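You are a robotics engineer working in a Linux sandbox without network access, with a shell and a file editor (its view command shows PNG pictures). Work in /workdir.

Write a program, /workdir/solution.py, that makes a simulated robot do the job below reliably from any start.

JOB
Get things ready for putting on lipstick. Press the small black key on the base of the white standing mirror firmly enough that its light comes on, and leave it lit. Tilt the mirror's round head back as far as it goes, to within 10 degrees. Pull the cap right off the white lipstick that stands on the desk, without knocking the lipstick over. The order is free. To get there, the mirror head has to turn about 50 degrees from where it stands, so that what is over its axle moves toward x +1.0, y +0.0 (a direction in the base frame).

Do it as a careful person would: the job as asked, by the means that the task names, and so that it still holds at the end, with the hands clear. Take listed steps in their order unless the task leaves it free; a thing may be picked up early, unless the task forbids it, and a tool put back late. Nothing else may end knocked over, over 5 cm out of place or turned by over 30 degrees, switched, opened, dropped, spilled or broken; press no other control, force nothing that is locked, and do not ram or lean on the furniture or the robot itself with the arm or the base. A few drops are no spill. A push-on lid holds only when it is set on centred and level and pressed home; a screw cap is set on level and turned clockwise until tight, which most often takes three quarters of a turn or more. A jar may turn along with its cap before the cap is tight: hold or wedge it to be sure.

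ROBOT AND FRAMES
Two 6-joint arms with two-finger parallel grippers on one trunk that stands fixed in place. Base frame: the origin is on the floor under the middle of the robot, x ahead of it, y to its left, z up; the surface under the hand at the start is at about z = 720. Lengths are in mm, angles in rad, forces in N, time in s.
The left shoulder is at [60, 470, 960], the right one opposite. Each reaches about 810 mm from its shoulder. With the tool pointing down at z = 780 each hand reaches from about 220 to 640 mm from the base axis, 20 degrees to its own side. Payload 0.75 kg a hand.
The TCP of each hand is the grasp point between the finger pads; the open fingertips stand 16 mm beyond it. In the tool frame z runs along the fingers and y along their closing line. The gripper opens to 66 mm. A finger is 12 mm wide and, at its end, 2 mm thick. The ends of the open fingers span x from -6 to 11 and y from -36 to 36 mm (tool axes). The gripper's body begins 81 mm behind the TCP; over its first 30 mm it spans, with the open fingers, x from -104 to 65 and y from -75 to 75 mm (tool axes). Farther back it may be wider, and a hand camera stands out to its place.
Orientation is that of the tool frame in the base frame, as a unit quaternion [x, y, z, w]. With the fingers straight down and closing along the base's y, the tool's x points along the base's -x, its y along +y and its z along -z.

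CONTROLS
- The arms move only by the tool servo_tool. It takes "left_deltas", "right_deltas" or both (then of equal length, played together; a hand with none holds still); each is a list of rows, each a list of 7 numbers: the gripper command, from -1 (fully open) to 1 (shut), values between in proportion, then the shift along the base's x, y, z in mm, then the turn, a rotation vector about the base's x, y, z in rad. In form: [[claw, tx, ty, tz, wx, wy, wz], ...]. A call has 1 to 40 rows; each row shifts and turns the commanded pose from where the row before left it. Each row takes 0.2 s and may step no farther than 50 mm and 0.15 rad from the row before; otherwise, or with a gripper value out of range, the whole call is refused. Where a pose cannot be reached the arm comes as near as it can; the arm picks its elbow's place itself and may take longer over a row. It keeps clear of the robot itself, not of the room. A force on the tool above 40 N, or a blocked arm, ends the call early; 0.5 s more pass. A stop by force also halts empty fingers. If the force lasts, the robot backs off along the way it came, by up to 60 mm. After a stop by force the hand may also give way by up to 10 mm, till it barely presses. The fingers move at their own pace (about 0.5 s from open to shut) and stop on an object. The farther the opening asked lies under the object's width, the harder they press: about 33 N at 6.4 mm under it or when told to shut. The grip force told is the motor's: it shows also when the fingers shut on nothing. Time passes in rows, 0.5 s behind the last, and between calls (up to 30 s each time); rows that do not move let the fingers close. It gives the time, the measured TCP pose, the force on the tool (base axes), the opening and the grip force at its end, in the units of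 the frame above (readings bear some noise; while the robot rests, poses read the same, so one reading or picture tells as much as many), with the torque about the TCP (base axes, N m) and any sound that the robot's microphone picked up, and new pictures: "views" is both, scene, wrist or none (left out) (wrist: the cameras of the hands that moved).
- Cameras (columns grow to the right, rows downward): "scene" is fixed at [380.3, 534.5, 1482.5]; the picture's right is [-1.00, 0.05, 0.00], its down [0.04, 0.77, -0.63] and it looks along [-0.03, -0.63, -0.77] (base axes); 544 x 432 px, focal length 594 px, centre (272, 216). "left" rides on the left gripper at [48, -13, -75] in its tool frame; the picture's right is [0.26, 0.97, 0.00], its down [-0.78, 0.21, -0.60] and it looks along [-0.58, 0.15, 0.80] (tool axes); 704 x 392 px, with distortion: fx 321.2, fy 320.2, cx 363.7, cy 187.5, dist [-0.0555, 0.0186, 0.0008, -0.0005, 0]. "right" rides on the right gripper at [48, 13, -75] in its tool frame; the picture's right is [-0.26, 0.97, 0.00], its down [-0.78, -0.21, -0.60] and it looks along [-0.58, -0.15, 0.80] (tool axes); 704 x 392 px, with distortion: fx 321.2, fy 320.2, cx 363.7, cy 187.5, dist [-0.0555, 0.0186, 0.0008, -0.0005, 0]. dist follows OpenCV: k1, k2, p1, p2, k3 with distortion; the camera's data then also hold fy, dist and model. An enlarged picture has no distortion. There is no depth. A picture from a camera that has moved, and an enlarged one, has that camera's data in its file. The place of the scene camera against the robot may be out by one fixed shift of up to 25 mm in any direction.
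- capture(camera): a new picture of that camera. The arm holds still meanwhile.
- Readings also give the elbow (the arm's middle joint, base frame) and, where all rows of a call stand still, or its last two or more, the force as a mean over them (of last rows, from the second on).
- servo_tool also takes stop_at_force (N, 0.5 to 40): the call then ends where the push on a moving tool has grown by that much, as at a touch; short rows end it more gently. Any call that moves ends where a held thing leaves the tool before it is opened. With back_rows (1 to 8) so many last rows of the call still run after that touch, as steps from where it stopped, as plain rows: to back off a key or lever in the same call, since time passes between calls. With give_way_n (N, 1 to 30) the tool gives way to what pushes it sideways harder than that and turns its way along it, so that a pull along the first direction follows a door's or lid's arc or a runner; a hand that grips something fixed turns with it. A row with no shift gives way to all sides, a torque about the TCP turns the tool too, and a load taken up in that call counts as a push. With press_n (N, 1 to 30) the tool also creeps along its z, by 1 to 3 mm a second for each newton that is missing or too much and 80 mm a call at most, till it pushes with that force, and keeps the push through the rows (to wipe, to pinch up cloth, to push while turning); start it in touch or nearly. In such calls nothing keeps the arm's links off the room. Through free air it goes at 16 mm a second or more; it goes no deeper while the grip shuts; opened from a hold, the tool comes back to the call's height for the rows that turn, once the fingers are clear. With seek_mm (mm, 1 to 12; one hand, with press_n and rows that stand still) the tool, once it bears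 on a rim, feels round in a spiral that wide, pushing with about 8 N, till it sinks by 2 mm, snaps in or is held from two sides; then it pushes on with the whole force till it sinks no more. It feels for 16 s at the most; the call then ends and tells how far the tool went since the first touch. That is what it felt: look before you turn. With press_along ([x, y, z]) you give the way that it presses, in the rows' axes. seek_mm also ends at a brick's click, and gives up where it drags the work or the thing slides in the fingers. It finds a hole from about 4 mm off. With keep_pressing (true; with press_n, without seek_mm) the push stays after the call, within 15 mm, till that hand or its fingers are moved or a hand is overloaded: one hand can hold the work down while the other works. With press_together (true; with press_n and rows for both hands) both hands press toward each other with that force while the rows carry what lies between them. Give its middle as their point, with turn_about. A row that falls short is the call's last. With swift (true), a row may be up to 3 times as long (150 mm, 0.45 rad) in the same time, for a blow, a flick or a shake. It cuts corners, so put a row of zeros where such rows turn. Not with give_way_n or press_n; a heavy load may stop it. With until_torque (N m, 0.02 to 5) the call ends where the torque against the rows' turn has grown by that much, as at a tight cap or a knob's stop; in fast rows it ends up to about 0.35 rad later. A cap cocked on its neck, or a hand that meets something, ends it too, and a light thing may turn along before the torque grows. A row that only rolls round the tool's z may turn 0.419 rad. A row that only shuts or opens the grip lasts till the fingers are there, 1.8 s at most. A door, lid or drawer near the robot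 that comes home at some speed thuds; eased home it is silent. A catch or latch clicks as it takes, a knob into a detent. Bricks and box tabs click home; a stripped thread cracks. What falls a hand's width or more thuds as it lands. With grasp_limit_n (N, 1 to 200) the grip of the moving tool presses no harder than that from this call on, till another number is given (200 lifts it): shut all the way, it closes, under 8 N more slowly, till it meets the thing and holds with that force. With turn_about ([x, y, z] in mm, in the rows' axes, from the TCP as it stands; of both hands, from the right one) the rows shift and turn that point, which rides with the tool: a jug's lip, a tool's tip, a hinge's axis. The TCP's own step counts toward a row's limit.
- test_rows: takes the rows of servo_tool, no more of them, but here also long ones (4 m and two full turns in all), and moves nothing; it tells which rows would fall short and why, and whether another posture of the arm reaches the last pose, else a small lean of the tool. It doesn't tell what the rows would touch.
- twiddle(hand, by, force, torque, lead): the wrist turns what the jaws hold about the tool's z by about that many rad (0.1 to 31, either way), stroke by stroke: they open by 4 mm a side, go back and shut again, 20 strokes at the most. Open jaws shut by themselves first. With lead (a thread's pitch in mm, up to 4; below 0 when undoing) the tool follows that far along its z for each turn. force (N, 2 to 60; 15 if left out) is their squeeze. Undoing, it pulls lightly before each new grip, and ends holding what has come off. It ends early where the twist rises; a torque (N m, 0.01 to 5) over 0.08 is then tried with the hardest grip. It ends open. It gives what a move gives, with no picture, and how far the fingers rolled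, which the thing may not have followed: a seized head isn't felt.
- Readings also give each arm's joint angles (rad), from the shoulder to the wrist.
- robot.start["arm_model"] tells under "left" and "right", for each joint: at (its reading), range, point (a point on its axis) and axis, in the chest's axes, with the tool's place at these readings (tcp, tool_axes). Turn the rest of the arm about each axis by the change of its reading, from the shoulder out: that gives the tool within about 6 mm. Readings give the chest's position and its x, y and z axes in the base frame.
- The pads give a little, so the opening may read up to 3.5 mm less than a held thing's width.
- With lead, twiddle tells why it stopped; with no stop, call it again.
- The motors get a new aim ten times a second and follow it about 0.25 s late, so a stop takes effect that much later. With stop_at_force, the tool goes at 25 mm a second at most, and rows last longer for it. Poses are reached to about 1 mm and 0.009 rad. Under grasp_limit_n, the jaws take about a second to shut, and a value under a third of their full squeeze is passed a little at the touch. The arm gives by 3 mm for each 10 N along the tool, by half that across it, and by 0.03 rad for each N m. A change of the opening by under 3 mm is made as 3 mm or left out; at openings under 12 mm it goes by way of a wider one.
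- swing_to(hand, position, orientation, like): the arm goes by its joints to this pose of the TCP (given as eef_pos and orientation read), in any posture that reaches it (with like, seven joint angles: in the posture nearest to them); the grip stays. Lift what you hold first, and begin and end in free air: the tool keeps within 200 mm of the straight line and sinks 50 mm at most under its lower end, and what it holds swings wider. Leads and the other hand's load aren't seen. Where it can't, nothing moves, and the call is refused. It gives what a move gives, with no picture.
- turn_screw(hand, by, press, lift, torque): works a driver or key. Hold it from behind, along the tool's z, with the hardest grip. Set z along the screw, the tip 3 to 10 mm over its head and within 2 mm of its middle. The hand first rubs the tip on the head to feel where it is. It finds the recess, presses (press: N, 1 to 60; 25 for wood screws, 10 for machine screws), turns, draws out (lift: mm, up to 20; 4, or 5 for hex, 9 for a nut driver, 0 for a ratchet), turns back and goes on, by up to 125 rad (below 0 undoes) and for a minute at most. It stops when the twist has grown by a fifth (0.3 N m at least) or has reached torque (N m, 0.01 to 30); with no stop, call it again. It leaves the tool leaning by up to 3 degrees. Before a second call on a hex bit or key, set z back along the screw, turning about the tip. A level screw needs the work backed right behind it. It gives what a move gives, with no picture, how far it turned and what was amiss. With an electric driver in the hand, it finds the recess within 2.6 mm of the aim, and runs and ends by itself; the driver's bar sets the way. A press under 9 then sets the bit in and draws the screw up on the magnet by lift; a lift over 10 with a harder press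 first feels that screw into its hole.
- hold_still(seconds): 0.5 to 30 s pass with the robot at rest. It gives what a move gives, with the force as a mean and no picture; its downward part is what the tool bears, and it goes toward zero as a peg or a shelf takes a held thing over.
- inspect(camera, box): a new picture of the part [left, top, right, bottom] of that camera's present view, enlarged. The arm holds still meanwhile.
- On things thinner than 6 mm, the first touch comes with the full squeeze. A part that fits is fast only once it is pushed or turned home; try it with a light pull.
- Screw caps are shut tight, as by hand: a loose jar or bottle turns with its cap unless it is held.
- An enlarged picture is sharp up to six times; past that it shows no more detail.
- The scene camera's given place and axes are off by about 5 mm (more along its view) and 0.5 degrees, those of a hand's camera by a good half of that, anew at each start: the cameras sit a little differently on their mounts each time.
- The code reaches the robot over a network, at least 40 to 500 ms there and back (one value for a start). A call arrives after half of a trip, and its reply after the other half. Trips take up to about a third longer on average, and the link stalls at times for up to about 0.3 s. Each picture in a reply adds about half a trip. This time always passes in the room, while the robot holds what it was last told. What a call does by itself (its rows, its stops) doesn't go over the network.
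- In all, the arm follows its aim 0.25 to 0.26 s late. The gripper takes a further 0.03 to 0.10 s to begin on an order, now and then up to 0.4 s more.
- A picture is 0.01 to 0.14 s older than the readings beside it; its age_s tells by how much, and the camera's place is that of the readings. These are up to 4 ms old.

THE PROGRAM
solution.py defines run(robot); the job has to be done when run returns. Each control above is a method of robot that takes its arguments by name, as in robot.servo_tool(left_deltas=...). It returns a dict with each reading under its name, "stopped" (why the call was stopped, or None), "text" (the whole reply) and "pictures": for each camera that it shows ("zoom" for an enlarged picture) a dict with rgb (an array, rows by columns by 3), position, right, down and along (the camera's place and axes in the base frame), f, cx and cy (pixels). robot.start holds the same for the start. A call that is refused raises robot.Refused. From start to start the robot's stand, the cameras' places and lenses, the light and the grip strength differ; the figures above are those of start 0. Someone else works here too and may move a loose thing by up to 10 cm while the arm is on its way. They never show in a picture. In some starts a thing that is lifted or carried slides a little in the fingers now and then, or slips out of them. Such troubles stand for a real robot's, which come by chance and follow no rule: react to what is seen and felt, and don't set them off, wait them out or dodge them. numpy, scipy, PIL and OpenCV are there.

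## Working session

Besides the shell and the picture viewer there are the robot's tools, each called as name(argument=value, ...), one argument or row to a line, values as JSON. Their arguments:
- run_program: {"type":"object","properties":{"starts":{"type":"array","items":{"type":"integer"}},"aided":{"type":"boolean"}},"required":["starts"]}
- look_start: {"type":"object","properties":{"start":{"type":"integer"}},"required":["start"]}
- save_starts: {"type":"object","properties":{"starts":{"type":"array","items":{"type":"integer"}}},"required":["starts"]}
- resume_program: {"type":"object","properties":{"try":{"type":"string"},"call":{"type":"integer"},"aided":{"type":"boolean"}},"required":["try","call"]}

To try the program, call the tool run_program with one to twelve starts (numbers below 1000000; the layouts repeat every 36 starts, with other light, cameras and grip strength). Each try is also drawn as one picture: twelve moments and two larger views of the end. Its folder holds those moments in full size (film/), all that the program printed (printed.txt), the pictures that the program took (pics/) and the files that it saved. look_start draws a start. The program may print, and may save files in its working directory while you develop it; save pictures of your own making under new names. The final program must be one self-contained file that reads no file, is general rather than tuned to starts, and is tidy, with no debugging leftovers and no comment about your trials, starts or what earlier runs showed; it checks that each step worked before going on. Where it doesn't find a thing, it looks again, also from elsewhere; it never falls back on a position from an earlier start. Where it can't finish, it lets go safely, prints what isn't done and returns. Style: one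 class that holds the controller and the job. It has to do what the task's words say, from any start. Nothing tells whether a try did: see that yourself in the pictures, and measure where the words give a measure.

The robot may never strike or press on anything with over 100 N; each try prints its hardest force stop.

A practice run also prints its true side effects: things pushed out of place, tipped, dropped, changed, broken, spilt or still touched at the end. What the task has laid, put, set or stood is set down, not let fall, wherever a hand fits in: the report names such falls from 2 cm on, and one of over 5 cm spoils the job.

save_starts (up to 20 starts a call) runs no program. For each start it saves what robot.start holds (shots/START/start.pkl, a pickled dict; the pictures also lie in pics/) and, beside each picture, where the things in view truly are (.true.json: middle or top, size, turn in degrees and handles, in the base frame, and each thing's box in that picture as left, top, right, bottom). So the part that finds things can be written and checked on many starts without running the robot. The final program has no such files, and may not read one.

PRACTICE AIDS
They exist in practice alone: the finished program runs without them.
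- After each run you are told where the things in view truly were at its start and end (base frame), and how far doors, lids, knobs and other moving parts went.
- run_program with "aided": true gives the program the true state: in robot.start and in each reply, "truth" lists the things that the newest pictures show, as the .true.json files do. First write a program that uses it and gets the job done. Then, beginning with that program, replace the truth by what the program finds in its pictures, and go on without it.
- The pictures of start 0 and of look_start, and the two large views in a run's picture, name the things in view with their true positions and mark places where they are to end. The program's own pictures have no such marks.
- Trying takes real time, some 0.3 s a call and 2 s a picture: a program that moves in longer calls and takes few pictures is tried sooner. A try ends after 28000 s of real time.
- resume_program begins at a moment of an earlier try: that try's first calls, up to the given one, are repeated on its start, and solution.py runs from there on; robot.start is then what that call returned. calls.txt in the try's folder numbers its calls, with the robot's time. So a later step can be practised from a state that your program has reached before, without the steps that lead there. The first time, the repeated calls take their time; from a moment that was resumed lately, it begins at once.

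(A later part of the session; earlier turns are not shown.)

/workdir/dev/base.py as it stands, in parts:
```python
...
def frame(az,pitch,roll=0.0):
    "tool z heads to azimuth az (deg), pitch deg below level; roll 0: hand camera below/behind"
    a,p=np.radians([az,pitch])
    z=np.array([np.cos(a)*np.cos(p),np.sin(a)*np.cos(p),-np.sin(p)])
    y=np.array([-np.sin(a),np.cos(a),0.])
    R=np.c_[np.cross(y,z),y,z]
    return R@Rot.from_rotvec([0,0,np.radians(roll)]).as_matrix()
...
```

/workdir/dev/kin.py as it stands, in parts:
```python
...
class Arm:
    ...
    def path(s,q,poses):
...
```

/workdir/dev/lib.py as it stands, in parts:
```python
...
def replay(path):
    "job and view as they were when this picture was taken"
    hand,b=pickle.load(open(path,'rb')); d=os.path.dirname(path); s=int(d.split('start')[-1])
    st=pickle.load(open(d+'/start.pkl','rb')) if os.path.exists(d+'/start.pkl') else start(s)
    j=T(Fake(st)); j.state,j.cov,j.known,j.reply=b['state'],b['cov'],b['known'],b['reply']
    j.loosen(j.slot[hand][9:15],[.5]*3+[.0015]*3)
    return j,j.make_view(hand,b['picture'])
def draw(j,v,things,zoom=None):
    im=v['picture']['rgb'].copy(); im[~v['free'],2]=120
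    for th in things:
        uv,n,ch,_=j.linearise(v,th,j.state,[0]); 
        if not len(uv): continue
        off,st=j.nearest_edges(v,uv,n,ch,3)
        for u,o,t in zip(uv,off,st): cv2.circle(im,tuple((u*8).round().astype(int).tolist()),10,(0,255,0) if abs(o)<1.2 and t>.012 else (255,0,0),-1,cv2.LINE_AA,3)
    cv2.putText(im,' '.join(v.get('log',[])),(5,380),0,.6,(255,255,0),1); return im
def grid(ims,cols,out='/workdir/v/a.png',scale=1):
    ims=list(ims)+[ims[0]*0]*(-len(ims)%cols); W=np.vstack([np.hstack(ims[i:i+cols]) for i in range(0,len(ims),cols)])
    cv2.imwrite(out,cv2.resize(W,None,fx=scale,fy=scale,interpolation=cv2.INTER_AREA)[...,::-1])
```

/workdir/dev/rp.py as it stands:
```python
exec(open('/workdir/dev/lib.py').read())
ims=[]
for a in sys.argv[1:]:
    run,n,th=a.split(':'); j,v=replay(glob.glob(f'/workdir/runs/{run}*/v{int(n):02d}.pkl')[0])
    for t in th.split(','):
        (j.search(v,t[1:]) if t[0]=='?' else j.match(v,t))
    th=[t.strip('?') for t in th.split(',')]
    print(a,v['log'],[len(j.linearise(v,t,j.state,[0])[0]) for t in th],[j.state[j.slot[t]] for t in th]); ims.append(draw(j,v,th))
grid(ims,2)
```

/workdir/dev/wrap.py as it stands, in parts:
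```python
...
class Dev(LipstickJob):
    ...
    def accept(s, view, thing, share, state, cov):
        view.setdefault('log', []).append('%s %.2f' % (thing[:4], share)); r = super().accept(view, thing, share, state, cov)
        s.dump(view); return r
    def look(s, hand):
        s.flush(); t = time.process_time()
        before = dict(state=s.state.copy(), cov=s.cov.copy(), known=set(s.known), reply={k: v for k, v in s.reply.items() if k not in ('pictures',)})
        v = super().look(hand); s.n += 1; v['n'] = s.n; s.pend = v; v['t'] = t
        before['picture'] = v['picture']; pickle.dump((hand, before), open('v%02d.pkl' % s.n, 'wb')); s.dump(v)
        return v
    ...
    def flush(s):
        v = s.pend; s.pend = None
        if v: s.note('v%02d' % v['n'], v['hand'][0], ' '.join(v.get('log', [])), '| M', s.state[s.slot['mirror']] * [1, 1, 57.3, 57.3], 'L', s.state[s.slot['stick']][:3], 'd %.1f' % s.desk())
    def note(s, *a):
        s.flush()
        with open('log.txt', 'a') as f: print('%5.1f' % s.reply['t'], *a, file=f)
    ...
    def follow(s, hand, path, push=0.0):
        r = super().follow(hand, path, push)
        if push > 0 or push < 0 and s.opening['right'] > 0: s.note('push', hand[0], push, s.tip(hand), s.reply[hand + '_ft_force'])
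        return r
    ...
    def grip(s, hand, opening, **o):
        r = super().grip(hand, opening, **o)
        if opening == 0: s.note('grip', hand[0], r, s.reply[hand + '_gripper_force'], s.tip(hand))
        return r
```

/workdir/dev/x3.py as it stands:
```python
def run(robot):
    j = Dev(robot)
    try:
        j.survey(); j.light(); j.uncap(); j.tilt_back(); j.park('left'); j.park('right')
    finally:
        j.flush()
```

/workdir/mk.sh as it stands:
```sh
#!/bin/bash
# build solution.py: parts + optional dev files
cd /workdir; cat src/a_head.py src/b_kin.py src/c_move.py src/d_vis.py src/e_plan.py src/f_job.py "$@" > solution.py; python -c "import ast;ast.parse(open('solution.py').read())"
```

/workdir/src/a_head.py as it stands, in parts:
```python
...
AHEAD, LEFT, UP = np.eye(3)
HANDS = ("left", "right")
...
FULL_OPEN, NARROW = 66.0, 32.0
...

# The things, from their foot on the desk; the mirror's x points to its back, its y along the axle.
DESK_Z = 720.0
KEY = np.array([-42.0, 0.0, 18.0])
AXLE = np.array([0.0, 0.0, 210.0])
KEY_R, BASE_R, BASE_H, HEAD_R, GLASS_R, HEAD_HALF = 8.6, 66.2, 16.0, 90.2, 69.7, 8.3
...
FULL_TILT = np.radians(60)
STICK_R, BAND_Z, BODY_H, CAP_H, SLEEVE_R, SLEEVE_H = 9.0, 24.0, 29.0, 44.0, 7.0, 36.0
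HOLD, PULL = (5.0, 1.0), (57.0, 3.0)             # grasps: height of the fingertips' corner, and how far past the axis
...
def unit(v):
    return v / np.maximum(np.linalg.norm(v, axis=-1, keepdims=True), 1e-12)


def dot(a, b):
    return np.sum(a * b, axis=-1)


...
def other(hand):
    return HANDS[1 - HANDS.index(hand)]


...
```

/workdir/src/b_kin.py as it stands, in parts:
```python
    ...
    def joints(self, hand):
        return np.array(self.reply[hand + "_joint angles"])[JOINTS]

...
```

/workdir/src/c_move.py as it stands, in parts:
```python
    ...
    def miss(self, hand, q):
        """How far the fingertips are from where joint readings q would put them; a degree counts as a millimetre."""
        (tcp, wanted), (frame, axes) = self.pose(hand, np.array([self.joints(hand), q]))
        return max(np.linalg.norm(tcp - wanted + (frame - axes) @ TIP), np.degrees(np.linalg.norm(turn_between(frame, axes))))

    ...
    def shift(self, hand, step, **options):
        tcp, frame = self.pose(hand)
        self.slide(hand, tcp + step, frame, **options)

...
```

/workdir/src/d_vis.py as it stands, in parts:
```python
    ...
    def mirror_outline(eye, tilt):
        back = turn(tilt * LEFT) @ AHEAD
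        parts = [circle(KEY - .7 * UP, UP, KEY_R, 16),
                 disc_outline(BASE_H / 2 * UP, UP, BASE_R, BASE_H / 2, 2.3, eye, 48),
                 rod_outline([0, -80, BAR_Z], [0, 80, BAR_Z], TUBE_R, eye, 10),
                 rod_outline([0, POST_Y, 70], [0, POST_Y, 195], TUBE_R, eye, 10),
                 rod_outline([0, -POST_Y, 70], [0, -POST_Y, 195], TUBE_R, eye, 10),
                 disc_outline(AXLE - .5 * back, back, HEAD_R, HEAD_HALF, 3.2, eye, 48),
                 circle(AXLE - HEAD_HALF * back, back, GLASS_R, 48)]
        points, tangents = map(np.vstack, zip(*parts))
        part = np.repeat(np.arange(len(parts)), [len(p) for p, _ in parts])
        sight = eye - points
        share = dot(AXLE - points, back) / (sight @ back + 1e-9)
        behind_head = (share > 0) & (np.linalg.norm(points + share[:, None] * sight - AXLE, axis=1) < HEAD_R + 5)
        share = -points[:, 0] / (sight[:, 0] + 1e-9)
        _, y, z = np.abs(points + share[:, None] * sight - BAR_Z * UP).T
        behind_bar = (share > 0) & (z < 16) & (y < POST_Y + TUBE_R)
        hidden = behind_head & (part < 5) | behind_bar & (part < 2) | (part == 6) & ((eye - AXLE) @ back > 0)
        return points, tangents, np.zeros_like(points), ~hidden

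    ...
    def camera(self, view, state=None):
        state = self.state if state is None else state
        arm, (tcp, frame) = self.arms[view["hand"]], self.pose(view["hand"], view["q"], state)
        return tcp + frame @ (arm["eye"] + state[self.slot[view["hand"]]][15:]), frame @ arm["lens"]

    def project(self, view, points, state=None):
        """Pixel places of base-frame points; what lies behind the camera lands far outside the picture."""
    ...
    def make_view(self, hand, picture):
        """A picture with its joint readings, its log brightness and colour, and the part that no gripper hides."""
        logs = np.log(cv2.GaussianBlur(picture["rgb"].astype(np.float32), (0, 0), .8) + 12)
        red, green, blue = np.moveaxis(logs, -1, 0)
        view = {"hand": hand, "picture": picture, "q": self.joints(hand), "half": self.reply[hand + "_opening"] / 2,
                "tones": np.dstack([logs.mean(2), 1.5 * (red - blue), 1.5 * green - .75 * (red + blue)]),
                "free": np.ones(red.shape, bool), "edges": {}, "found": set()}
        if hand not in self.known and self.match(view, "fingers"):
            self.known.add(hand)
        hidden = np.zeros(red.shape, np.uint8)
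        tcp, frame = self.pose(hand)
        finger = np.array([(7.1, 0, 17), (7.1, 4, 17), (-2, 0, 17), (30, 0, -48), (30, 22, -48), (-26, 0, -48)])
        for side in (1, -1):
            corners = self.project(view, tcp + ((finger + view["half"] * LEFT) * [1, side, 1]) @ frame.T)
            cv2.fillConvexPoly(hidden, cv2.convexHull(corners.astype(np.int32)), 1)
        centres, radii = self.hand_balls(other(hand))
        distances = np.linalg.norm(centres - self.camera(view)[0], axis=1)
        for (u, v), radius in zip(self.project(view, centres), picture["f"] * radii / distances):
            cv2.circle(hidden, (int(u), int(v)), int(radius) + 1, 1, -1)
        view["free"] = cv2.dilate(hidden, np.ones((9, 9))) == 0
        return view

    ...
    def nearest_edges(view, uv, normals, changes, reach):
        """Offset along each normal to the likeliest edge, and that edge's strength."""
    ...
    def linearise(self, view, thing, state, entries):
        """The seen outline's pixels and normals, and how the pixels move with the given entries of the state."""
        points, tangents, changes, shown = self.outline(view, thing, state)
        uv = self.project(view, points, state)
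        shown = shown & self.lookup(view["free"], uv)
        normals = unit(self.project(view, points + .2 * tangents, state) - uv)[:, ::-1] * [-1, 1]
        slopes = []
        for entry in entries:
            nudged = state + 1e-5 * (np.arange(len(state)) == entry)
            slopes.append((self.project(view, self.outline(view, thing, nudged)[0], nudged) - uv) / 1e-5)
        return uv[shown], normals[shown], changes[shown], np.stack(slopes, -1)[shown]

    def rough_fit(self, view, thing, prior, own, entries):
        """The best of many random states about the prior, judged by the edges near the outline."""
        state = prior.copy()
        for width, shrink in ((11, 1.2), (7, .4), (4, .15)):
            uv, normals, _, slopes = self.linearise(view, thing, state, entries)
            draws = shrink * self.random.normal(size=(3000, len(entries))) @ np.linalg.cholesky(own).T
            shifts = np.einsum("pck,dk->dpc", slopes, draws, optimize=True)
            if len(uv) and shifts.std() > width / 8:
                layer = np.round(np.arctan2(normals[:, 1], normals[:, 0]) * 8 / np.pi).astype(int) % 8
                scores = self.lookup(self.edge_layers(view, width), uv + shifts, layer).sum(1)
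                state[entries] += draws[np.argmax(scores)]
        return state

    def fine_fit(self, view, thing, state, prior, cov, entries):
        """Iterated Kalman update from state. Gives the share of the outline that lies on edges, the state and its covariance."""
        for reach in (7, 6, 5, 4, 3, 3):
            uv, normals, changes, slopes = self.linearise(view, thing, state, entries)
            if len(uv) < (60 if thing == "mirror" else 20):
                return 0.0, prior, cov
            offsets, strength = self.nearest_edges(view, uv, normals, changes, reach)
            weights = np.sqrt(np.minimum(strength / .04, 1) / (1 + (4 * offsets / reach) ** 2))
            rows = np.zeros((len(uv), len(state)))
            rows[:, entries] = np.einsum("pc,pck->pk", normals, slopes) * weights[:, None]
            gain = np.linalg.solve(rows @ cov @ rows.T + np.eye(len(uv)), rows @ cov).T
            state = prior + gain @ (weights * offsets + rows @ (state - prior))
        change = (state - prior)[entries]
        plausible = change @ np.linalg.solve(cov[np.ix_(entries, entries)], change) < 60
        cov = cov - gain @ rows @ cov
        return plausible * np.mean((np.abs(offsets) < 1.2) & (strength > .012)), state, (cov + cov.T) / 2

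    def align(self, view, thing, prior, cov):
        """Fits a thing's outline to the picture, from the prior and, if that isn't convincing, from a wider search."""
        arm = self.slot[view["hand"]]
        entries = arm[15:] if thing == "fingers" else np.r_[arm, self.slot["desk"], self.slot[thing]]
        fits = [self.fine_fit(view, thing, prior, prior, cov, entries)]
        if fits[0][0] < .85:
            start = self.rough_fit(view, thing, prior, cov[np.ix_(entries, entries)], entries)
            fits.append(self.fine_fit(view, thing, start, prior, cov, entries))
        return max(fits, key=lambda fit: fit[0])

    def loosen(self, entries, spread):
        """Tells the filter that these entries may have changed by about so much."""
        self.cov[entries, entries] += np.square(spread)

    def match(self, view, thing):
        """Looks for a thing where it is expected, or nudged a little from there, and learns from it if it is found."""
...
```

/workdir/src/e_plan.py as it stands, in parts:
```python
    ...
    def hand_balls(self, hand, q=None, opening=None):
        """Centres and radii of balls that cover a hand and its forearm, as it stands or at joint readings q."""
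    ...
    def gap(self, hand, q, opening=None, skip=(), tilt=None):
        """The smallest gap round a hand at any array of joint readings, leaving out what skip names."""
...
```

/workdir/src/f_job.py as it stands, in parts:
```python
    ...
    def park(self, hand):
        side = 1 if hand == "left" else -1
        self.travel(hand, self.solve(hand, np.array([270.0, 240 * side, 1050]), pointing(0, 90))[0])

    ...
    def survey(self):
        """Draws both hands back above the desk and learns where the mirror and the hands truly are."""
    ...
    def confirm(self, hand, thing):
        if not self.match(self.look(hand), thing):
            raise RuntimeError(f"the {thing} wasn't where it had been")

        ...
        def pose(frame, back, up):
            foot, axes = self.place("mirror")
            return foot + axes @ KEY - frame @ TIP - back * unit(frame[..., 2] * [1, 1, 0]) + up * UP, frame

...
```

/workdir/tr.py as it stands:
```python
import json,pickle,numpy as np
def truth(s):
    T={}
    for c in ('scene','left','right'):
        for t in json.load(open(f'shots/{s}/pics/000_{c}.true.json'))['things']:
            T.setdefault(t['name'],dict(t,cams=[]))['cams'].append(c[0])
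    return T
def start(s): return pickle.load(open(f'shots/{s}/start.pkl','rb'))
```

View /workdir/v/a.png

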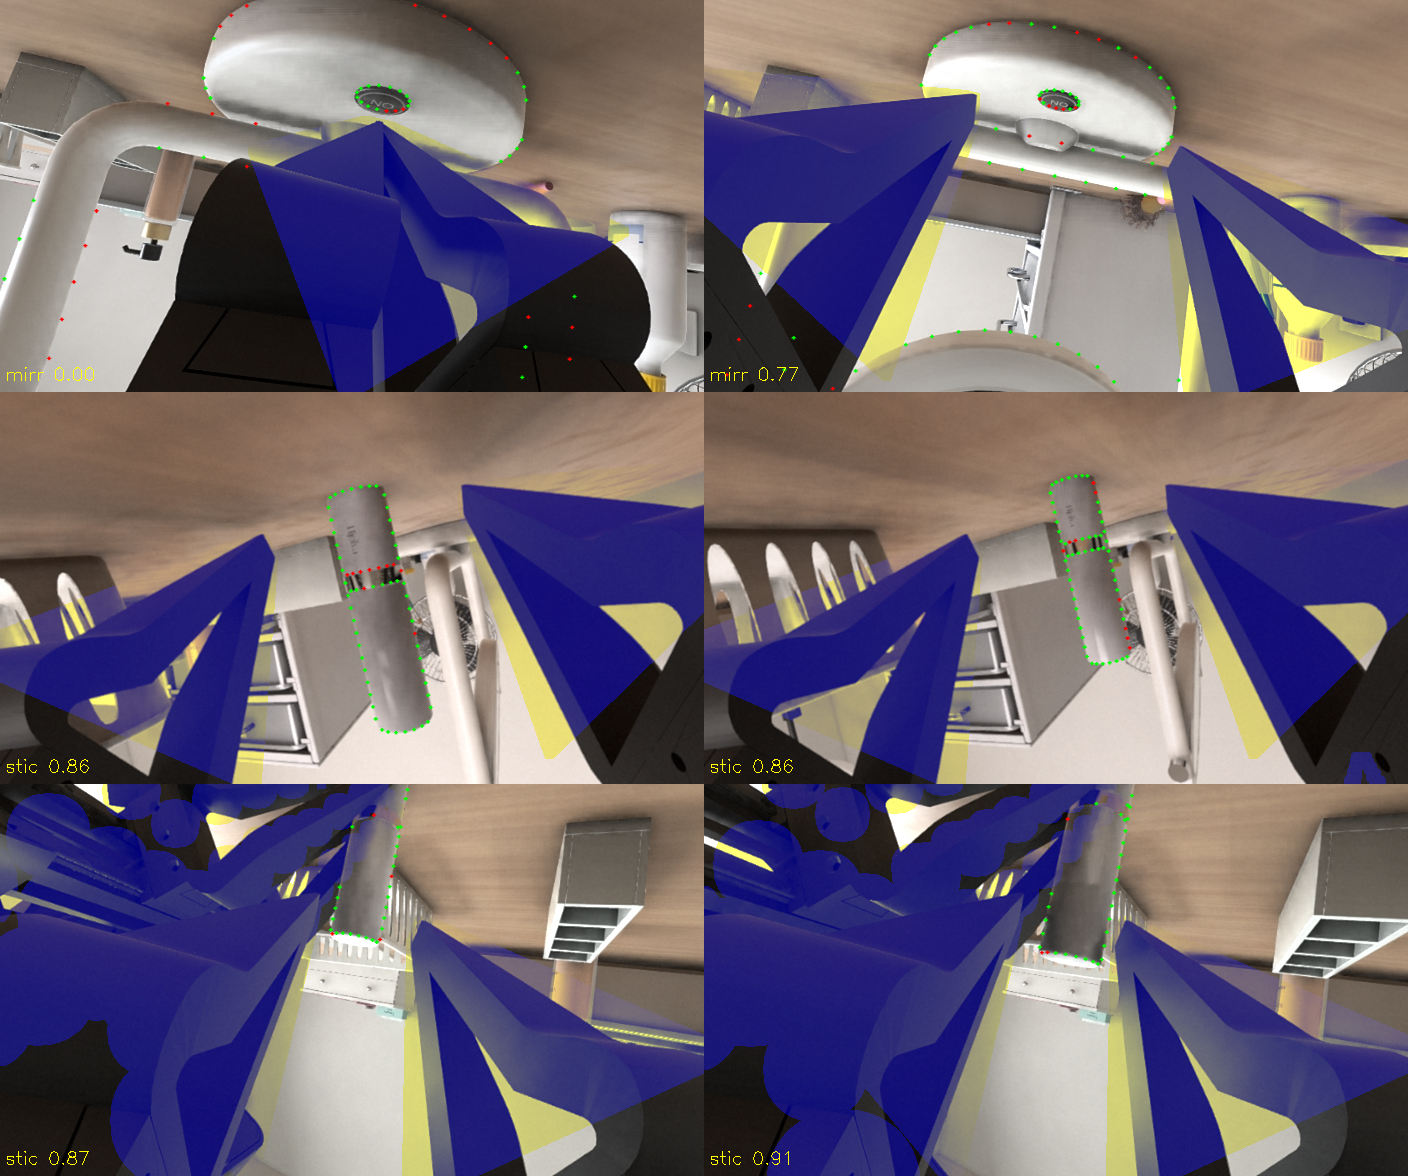

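```bash
cd /workdir; python - <<'E'
s=open('src/d_vis.py').read()
old=s[s.index("        finger = np.array([(7.1"):s.index("        centres, radii = self.hand_balls(other(hand))")]
s=s.replace(old,'''        for side in (1, -1):
            for hull in FINGER_HULLS:
                corners = self.project(view, tcp + (np.add(hull, view["half"] * LEFT) * [1, side, 1]) @ frame.T)
                cv2.fillConvexPoly(hidden, cv2.convexHull(corners.astype(np.int32)), 1)
''')
s=s.replace('''            if len(uv) < (60 if thing == "mirror" else 20):''','''            if len(uv) < (32 if thing == "mirror" else 16):''')
s=s.replace('''            offsets, strength = self.nearest_edges(view, uv, normals, changes, reach)
            weights = np.sqrt(np.minimum(strength / .04, 1) / (1 + (4 * offsets / reach) ** 2))
''','''            offsets, strength = self.nearest_edges(view, uv, normals, changes, reach)
            weights = np.sqrt(np.minimum(strength / .04, 1) / (1 + (4 * offsets / reach / blur) ** 2)) / blur
''')
s=s.replace("uv, normals, changes, slopes = self.linearise(view, thing, state, entries)","uv, normals, changes, blur, slopes = self.linearise(view, thing, state, entries)")
s=s.replace("uv, normals, _, slopes = self.linearise","uv, normals, _, _, slopes = self.linearise")
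s=s.replace("(np.abs(offsets) < 1.2) &","(np.abs(offsets) < 1.2 * blur) &")
s=s.replace('''        """The seen outline's pixels and normals, and how the pixels move with the given entries of the state."""''','''        """The seen outline's pixels, normals, changes of tone and expected errors, and how it moves with entries of the state."""''')
s=s.replace('''        return uv[shown], normals[shown], changes[shown], np.stack''','''        blur = np.clip(170 / np.linalg.norm(points - self.camera(view, state)[0], axis=1), 1, 1 if thing == "fingers" else 2)
        return uv[shown], normals[shown], changes[shown], blur[shown], np.stack''')
open('src/d_vis.py','w').write(s)
s=open('src/a_head.py').read()
s=s.replace('''
# The things, from''','''FINGER_HULLS = [[(7.1, 0, 17), (7.1, 4, 17), (-2, 0, 17), (30, 0, -48), (30, 22, -48), (-26, 0, -48)],
                [(x, y, z) for x, z in ((19, -27), (0, -27), (-26, -55), (24, -66)) for y in (0, 27)]]

# The things, from''',1)
open('src/a_head.py','w').write(s)
s=open('dev/lib.py').read()
s=s.replace("uv,n,ch,_=j.linearise","uv,n,ch,bl,_=j.linearise").replace("for u,o,t in zip(uv,off,st)","for u,o,t in zip(uv,off/bl,st)")
open('dev/lib.py','w').write(s)
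E
python dev/rp.py 011:7:mirror 011:6:mirror 010:16:stick 010:19:stick
```

```text
011:7:mirror ['mirr 0.81'] [48] [array([435.6,  79.3,  -0. ,   0.2])]
011:6:mirror ['mirr 0.89'] [62] [array([435.6,  79.3,  -0. ,   0.2])]
010:16:stick ['stic 0.88'] [24] [array([434.3, -47.9,   0.1,  -0. ,  -0. ])]
010:19:stick ['stic 0.97'] [32] [array([434.4, -48.1,   0.4,  -0. ,  -0. ])]
```

View /workdir/v/a.png

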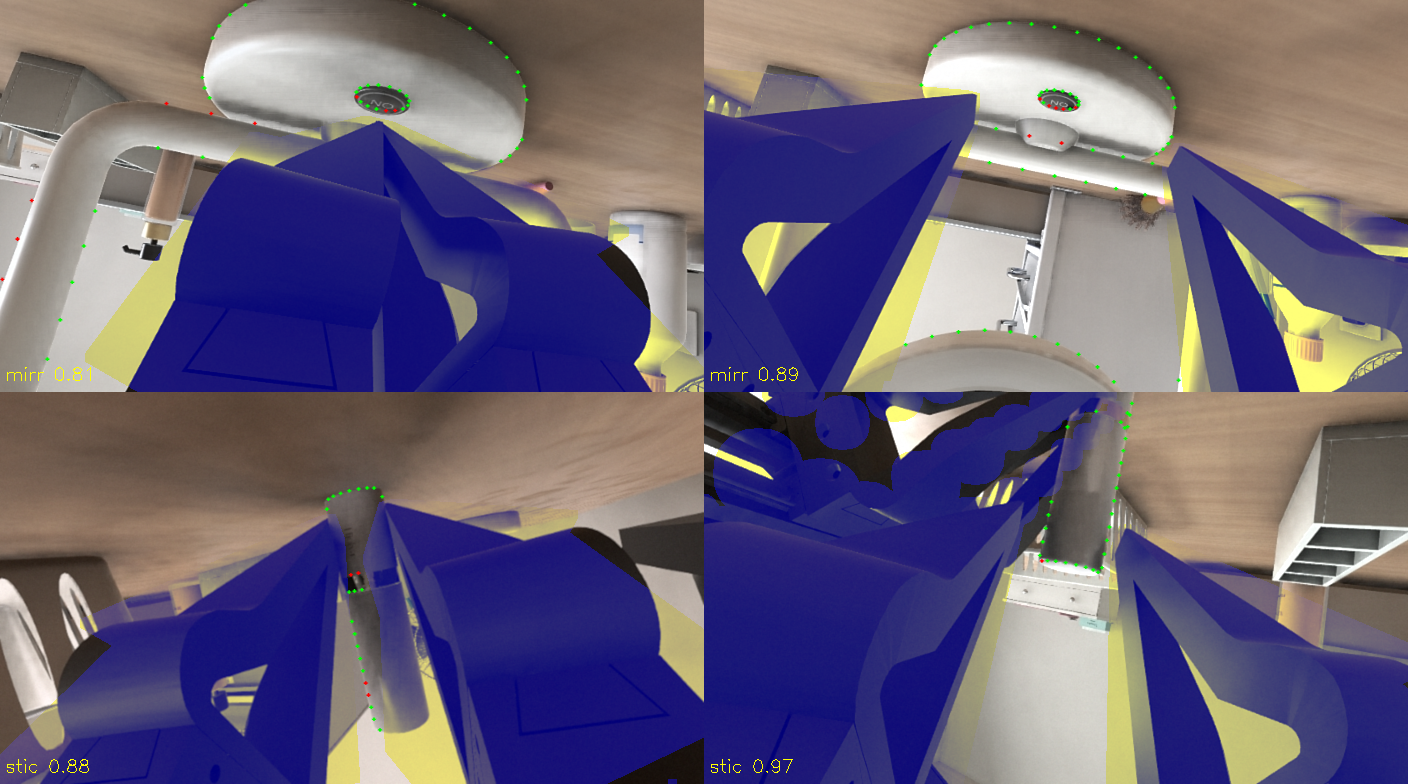

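```bash
cd /workdir; sed -i 's/(30, 0, -48), (30, 22, -48)/(26, 0, -48), (26, 22, -48)/; s/= 9.0, 24.0, 29.0/= 9.0, 23.3, 29.0/' src/a_head.py; ./mk.sh dev/wrap.py dev/x3.py
```

```text
(no output)
```

run_program(
  starts=[2],
  aided=true,
)

```text
start 2: the program ran to its end; ended at 210 s after 146 calls; force stops 0; side effects: none; picture: runs/012_start2/film.png
truly, at the start (base frame, mm): mirror light key middle [388.0, 80.0, 738.0], slid to -0.0 (shut 0.0, open 2.0); mirror head middle [431.0, 80.0, 930.0], turned to 10.0 degrees (shut -10.0, open 60.0); white-cased pink lipstick middle [420.0, -160.0, 735.0], turned 0.0 degrees; white-cased pink lipstick cap middle [420.0, -160.0, 771.0], turned 0.0 degrees; lighted mirror middle [430.0, 80.0, 831.0], turned -90.0 degrees; lid middle [500.0, 330.0, 847.0], turned 80.0 degrees; lipstick stand middle [525.0, -80.0, 739.0], turned 0.0 degrees; foundation pump middle [625.0, -72.0, 826.0], slid to -0.0 (shut 0.0, open 5.0); micellar water bottle middle [500.0, 330.0, 786.0], turned 80.0 degrees
truly, at the end (base frame, mm): mirror light key middle [386.0, 77.0, 738.0], slid to -0.0 (shut 0.0, open 2.0); mirror head middle [429.0, 79.0, 929.0], turned to 58.9 degrees (shut -10.0, open 60.0); white-cased pink lipstick middle [422.0, -158.0, 735.0], turned 1.0 degrees; white-cased pink lipstick sleeve middle [422.0, -158.0, 767.0], turned to -0.0 degrees (shut 0.0, open 540.0); white-cased pink lipstick bullet middle [422.0, -158.0, 764.0], slid to -0.0 (shut -1.0, open 23.0); white-cased pink lipstick cap middle [370.0, -119.0, 742.0], turned 2.0 degrees; lighted mirror middle [428.0, 79.0, 831.0], turned -86.0 degrees; micellar water bottle middle [500.0, 330.0, 786.0], turned 80.0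 degrees; foundation brush middle [600.0, 311.0, 804.0], turned -9.0 degrees; white basket middle [550.0, -260.0, 748.0], turned 3.0 degrees; lipstick stand middle [525.0, -80.0, 739.0], turned 0.0 degrees
truly, parts that move: mirror light key slides from 0 (shut) to 2 (open) mm: -0 at the start, -0 to 1.1 on the way, -0 at the end; mirror head turns from -10 (shut) to 60 (open) degrees: 10 at the start, 10 to 58.9 on the way, 58.9 at the end; foundation pump slides from 0 (shut) to 5 (open) mm: -0 at the start, -0 to -0 on the way, -0 at the end; white-cased pink lipstick sleeve turns from 0 (shut) to 540 (open) degrees: -0 at the start, -0 to -0 on the way, -0 at the end; white-cased pink lipstick bullet slides from -1 (shut) to 23 (open) mm: -0 at the start, -0 to -0 on the way, -0 at the end; face drawer slides from 0 (shut) to 320 (open) mm: 0 at the start, 0 to 0 on the way, 0 at the end
```

```bash
cd /workdir; R=$(ls -d runs/* | tail -1); tail -n +6 $R/log.txt | sed 's/ L \[0. 0. 0.\]//'
```

```text
 17.7 glow [154.7 227. ]
 20.1 v06 l mirr 0.89 | M [435.7  78.6  -0.3   9.9] d 718.7
 22.1 grip l 0.0 24.7 [358.8  84.2 753.7]
 24.6 settle l 4.9 -> 1.4 in 1 tip [395.   78.8 746.2] push 0.0 F [-4.5, 11.2, 6.9] [-0.24, 0.27, -0.22]
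 24.6 v07 l mirr 0.85 | M [435.7  78.7  -0.2   9.9] d 718.7
 26.2 settle l 1.1 -> 1.1 in 0 tip [392.8  79.  738. ] push 0.0 F [-2.0, 5.9, 6.7] [-0.01, -0.01, 0.1]
 27.3 REPLY None ['heard: click, click']
 27.3 push l -2 [393.6  76.7 737.5] [-7.6, 10.8, 13.0]
 28.1 push l -2 [393.8  76.9 737.3] [1.7, -4.0, 8.4]
 29.0 push l -2 [393.7  77.6 737.2] [-0.7, 1.2, 8.8]
 29.0 settle l 2.8 -> 2.0 in 2 tip [393.7  77.6 737.2] push -2 F [-0.7, 1.2, 8.8] [-0.28, 0.09, -0.35]
 38.9 v08 l mirr 0.87 | M [435.6  77.8  -0.1   9.9] d 718.6
 38.9 glow [255.  210.7]
 44.2 v09 r stic 0.96 | M [435.6  77.8  -0.1   9.9] L [ 398. -149.    0.] d 719.0
 46.5 v10 r stic 0.95 mirr 0.40 | M [435.6  77.8  -0.1   9.9] L [ 411.6 -152.4    0. ] d 718.9
 50.5 v11 r stic 0.81 mirr 0.87 | M [435.6  77.7  -0.1   9.9] L [ 424.5 -162.5    0. ] d 718.6
 53.5 v12 r stic 0.86 mirr 0.00 | M [435.6  77.7  -0.1   9.9] L [ 424.6 -162.3    0.1] d 718.6
 61.3 v13 l stic 0.95 mirr 0.00 | M [435.7  78.1  -0.3   9.9] L [ 424.2 -160.9   -0. ] d 718.9
 63.7 v14 l stic 0.79 mirr 0.00 | M [435.6  78.   -0.3   9.9] L [ 424.1 -161.1   -0. ] d 718.9
 63.7 plan_grasps [ 70  35 -40  36]
 75.0 v15 r stic 0.84 | M [435.6  78.   -0.3   9.9] L [ 424.1 -161.    -0. ] d 719.1
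 78.6 v16 r stic 0.87 | M [435.6  78.   -0.3   9.9] L [ 424.1 -161.1   -0. ] d 719.2
 84.3 settle r 1.0 -> 0.6 in 4 tip [ 424.4 -160.6  724.1] push 0.0 F [-4.5, -2.8, -8.0] [-0.15, 0.0, 0.11]
 84.3 v17 r stic 0.87 | M [435.6  78.   -0.3   9.9] L [ 424.1 -161.1   -0. ] d 719.2
 84.3 settle r 1.4 -> 1.4 in 0 tip [ 424.4 -161.4  723.9] push 0.0 F [-4.5, -2.8, -8.0] [-0.15, 0.0, 0.11]
 87.5 grip r 17.2 33.2 [ 425.4 -161.1  724.4]
 89.0 settle r 1.1 -> 1.1 in 0 tip [ 424.8 -160.6  724. ] push -6 F [-7.0, -3.8, 10.6] [0.51, -0.03, -0.04]
 93.8 v18 l stic 0.95 | M [435.4  78.2  -0.3   9.9] L [ 423.8 -160.2    0.5] d 719.0
 99.3 v19 l stic 0.94 | M [435.4  78.3  -0.3   9.9] L [ 423.9 -160.3    0.5] d 719.0
106.4 settle l 8.7 -> 3.7 in 5 tip [ 423.4 -161.   773. ] push 0.0 F [0.8, 2.2, -8.2] [-0.24, -0.02, -0.29]
106.4 v20 l stic 0.94 | M [435.4  78.2  -0.3   9.9] L [ 424.1 -160.3    0.5] d 719.1
107.5 settle l 3.7 -> 0.8 in 1 tip [ 424.  -161.4  776.3] push 0.0 F [6.6, -18.3, -10.6] [0.15, 0.06, 0.29]
110.5 grip l 17.4 33.2 [ 423.7 -161.6  777.4]
111.4 push l 2 [ 423.4 -162.   777.4] [6.2, -16.7, -6.6]
112.2 REPLY None ['heard: pop']
112.2 push l 4 [ 423.5 -163.3  781.7] [1.7, -5.2, -9.6]
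131.7 settle l 9.1 -> 1.8 in 3 tip [ 375.  -119.7  755. ] push 0.0 F [6.9, -14.3, -10.0] [-0.12, 0.3, -0.3]
135.7 settle l 4.6 -> 1.4 in 3 tip [ 373.9 -120.7  748.1] push 0.0 F [2.4, -10.6, 2.8] [0.17, -0.29, 0.22]
157.4 v21 r stic 0.81 cap 0.88 | M [435.4  78.3  -0.3   9.9] L [ 425.5 -160.2    0.7] d 719.1
163.1 v22 l mirr 0.82 | M [435.4  78.4  -0.2   9.9] L [ 425.8 -160.1    0.8] d 719.2
165.7 v23 l mirr 0.83 | M [435.3  78.4  -0.2   9.8] L [ 425.7 -160.1    0.8] d 719.2
165.7 plan_tilt ('left', (1, 56, 35))
171.9 v24 l mirr 0.80 | M [439.4  81.7   2.1   8. ] L [ 425.8 -160.2    0.8] d 719.2
174.8 v25 l mirr 0.79 | M [444.1  80.4   5.4   6.6] L [ 425.7 -160.2    0.8] d 719.2
181.5 settle l 1.0 -> 0.9 in 4 tip [441.7 144.8 962.7] push 0.0 F [-0.1, 0.6, -7.9] [0.11, -0.22, 0.3]
184.4 grip l 17.4 32.5 [441.2 144.3 963.9]
186.9 settle l 2.9 -> 1.7 in 1 tip [448.6 145.6 963.3] push 0.0 F [-14.1, 6.9, 3.6] [0.26, -0.6, 0.29]
188.4 settle l 1.7 -> 1.7 in 0 tip [452.5 144.8 962.1] push 0.0 F [-15.1, 6.3, 3.1] [0.47, -0.67, 0.27]
189.8 settle l 1.6 -> 1.6 in 0 tip [456.4 144.8 959.2] push 0.0 F [-15.9, 6.2, 3.6] [0.35, -0.65, 0.26]
191.3 settle l 1.1 -> 1.1 in 0 tip [461.  145.8 955.8] push 0.0 F [-17.3, 6.0, 4.1] [0.46, -0.59, 0.25]
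192.7 settle l 1.2 -> 1.2 in 0 tip [465.  147.1 951. ] push 0.0 F [-18.0, 5.1, 5.1] [0.46, -0.54, 0.24]
194.3 settle l 2.0 -> 2.0 in 0 tip [469.5 148.  946.7] push 0.0 F [-17.7, 5.3, 5.2] [0.44, -0.54, 0.29]
203.3 v26 l mirr 0.79 | M [435.2  77.8   3.6  58.8] L [ 425.9 -160.2    0.8] d 719.2
206.5 v27 l mirr 0.92 | M [434.8  77.3   3.7  59. ] L [ 425.8 -160.4    0.8] d 719.0
```

View /workdir/runs/012_start2/film.png

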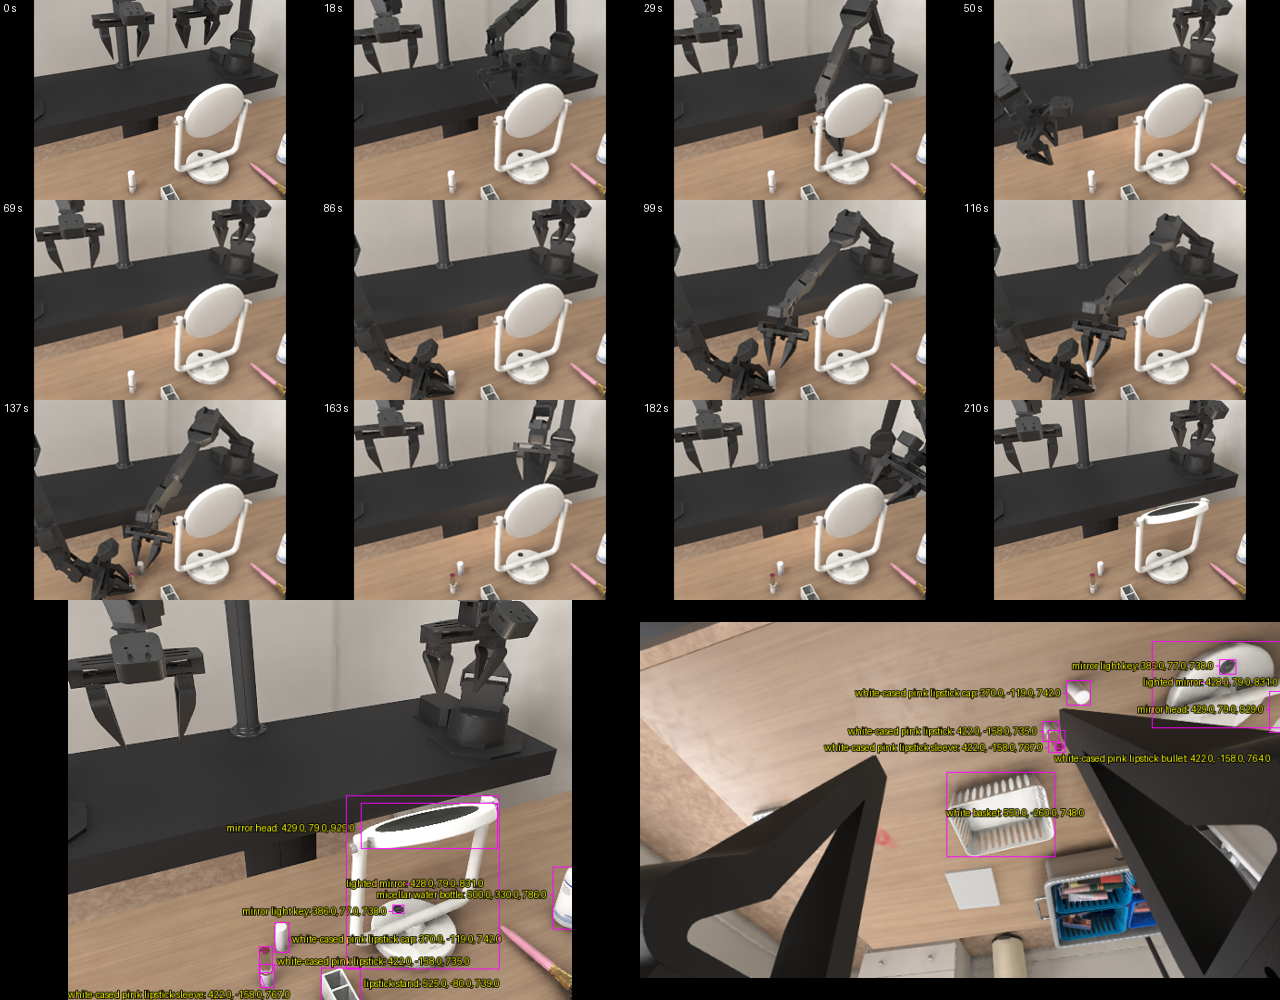

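```bash
cd /workdir; python dev/rp.py 012:21:stick,cap 012:22:mirror 012:24:mirror 012:25:mirror 012:26:mirror 012:27:mirror >/dev/null
```

```text
(no output)
```

View /workdir/v/a.png

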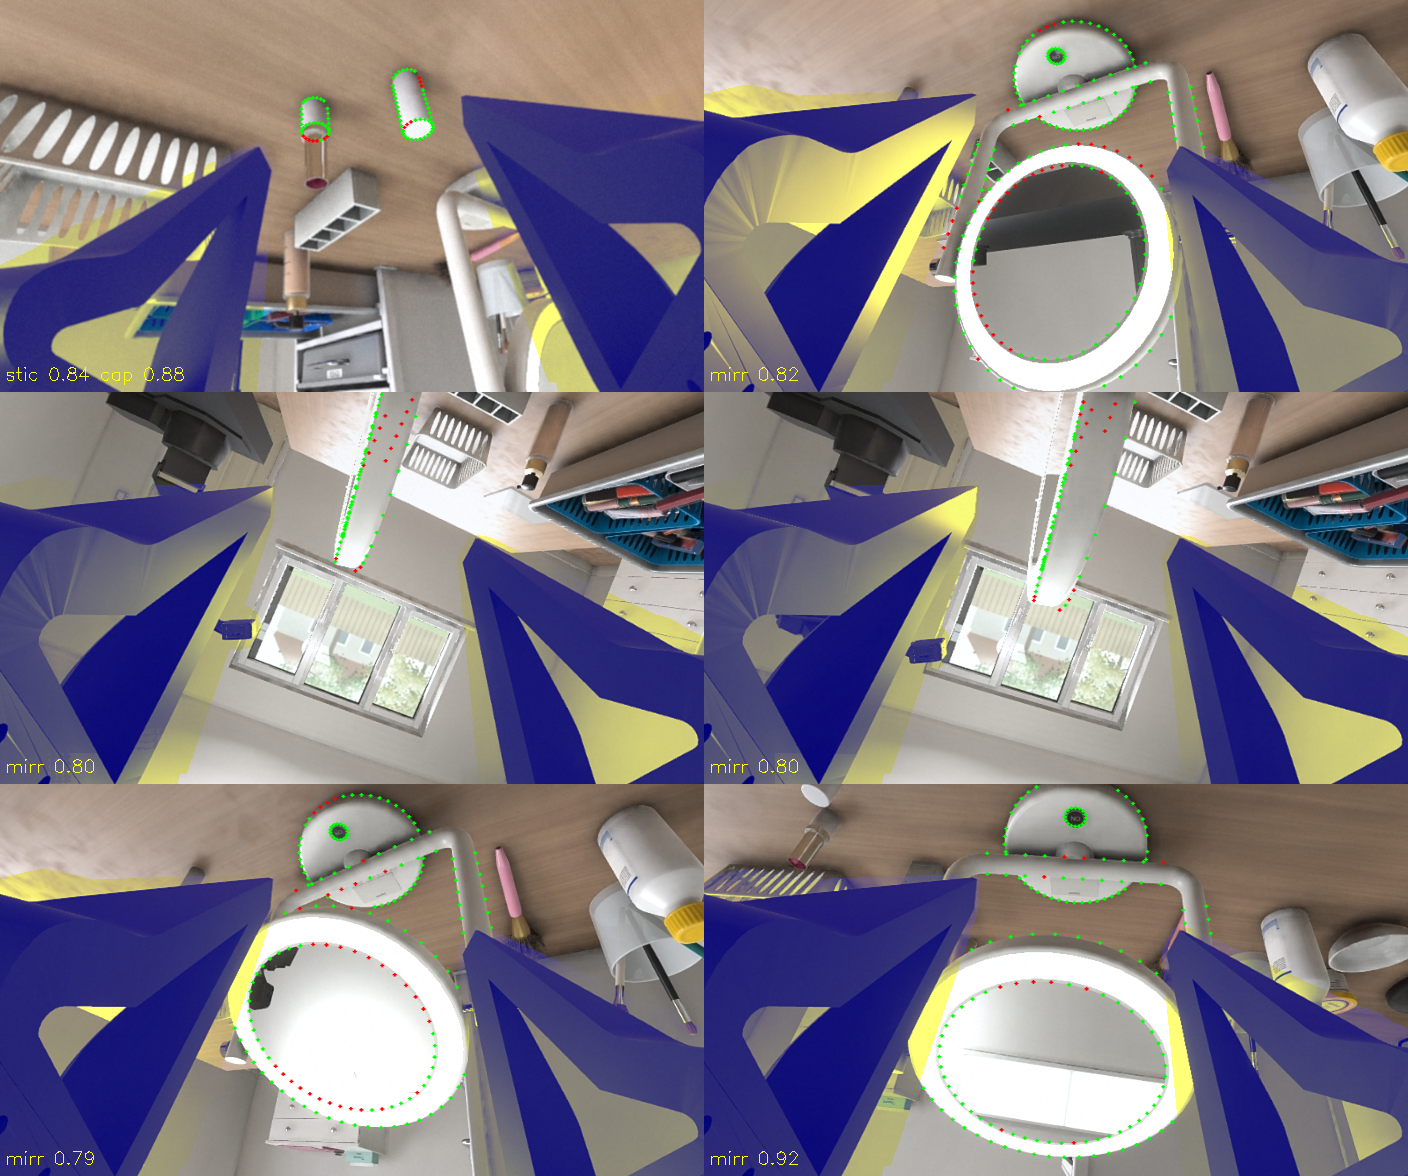

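```bash
cd /workdir; python - <<'E'
s=open('src/d_vis.py').read()
old=s[s.index("        share = dot(AXLE - points, back)"):s.index("        share = -points[:, 0]")]
s=s.replace(old,'''        faces = np.sort((dot(AXLE - points, back) + np.array([[-1], [1]]) * HEAD_HALF) / (sight @ back + 1e-9), axis=0)
        share = np.clip(dot(AXLE - points, sight) / dot(sight, sight), *faces)
        behind_head = (share > 0) & (np.linalg.norm(points + share[:, None] * sight - AXLE, axis=1) < HEAD_R + 4)
''')
s=s.replace("(part == 6) & ((eye - AXLE) @ back > 0)","(part == 6) & (unit(AXLE - eye) @ back < .3)")
open('src/d_vis.py','w').write(s)
E
cat > dev/t1.py <<'E'
exec(open('/workdir/dev/lib.py').read())
j,v=replay('runs/012_start2/v24.pkl'); s0=j.state.copy(); ims=[draw(j,v,['mirror'])]
f=j.align(v,'mirror',j.state,j.cov); print(f[0],f[1]-s0); j.state=f[1]; c=f[2]; ims.append(draw(j,v,['mirror']))
k,v=replay('runs/012_start2/v25.pkl'); k.state=j.state; k.cov=c; k.loosen(k.slot['left'][9:15],[.5]*3+[.0015]*3); ims.append(draw(k,v,['mirror']))
f=k.align(v,'mirror',k.state,k.cov); print(f[0],f[1]-s0); k.state=f[1]; ims.append(draw(k,v,['mirror']))
grid([i[:250,200:520] for i in ims],4,scale=1.2)
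E
python dev/t1.py
```

```text
0.0 [0. 0. 0. 0. 0. 0. 0. 0. 0. 0. 0. 0. 0. 0. 0. 0. 0. 0. 0. 0. 0. 0. 0. 0. 0. 0. 0. 0. 0. 0. 0. 0. 0. 0. 0. 0. 0. 0. 0. 0. 0. 0. 0. 0. 0. 0. 0. 0. 0. 0. 0.]
0.0 [0. 0. 0. 0. 0. 0. 0. 0. 0. 0. 0. 0. 0. 0. 0. 0. 0. 0. 0. 0. 0. 0. 0. 0. 0. 0. 0. 0. 0. 0. 0. 0. 0. 0. 0. 0. 0. 0. 0. 0. 0. 0. 0. 0. 0. 0. 0. 0. 0. 0. 0.]
```

View /workdir/v/a.png

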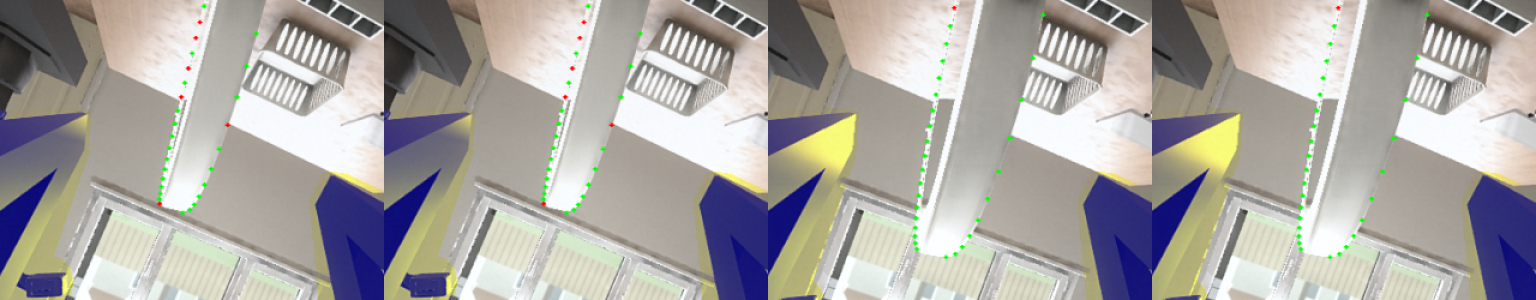

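```bash
cd /workdir; python - <<'E'
s=open('src/d_vis.py').read()
s=s.replace("def fine_fit(self, view, thing, state, prior, cov, entries):","def fine_fit(self, view, thing, state, prior, cov, entries, least):")
s=s.replace('''if len(uv) < (32 if thing == "mirror" else 16):''','if len(uv) < least:')
s=s.replace("def align(self, view, thing, prior, cov):","def align(self, view, thing, prior, cov, least=None):")
s=s.replace("        fits = [self.fine_fit(view, thing, prior, prior, cov, entries)]",'''        least = least or (60 if thing == "mirror" else 24)
        fits = [self.fine_fit(view, thing, prior, prior, cov, entries, least)]''')
s=s.replace("start, prior, cov, entries))","start, prior, cov, entries, least))")
open('src/d_vis.py','w').write(s)
s=open('src/f_job.py').read()
s=s.replace('''        if not self.match(self.look(hand), thing):
''','''        """Makes sure that a thing is still in its place, from a picture that may show little of it."""
        view = self.look(hand)
        if not self.accept(view, thing, *self.align(view, thing, self.state, self.cov, least=14)):
''')
s+='''    # ---------------------------------------------------------------- the whole job

    def clear_hands(self):
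        """Lets go of whatever is held and backs both hands away."""
        for hand in HANDS:
            if self.gap(hand, self.joints(hand), skip=(other(hand),)) < 25 or self.opening[hand] < FULL_OPEN:
                if self.push[hand]:
                    self.shift(hand, 0 * UP, pace=3, tolerance=9)
                self.grip(hand, max(self.opening[hand], NARROW))
                self.shift(hand, -45 * self.pose(hand)[1][:, 2] + 5 * UP, tolerance=9)
                self.grip(hand, FULL_OPEN)
        for hand in HANDS:
            self.park(hand)

    def run(self):
        self.survey()
        for name, step in (("light", self.light), ("cap", self.uncap), ("tilt", self.tilt_back)):
            for attempt in range(3):
                try:
                    step()
                    break
                except (RuntimeError, self.robot.Refused) as error:
                    print(name, error)
                    self.clear_hands()
        self.clear_hands()

'''
open('src/f_job.py','w').write(s)
s=open('dev/wrap.py').read()
s=s.replace('''        r = super().follow(hand, path, push)
''','''        q0, s0 = s.joints(hand), s.slack[hand].copy(); r = super().follow(hand, path, push)
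        with open('joints.txt', 'a') as f: print('%5.1f' % s.reply['t'], hand[0], len(path), 'want', np.round(1e3 * (path[-1] - q0)).astype(int), 'err', np.round(1e3 * (path[-1] - s.joints(hand))).astype(int), 'slack', np.round(1e3 * s0).astype(int), np.round(1e3 * s.slack[hand]).astype(int), 'miss %.1f' % s.miss(hand, path[-1]), file=f)
''')
s+='''    def clear_hands(s):
        s.note('CLEAR'); super().clear_hands()
'''
open('dev/wrap.py','w').write(s)
E
cat > dev/x3.py <<'E'
def run(robot):
    j = Dev(robot)
    try:
        j.run()
    finally:
        j.flush()
E
./mk.sh dev/wrap.py dev/x3.py
```

```text
(no output)
```

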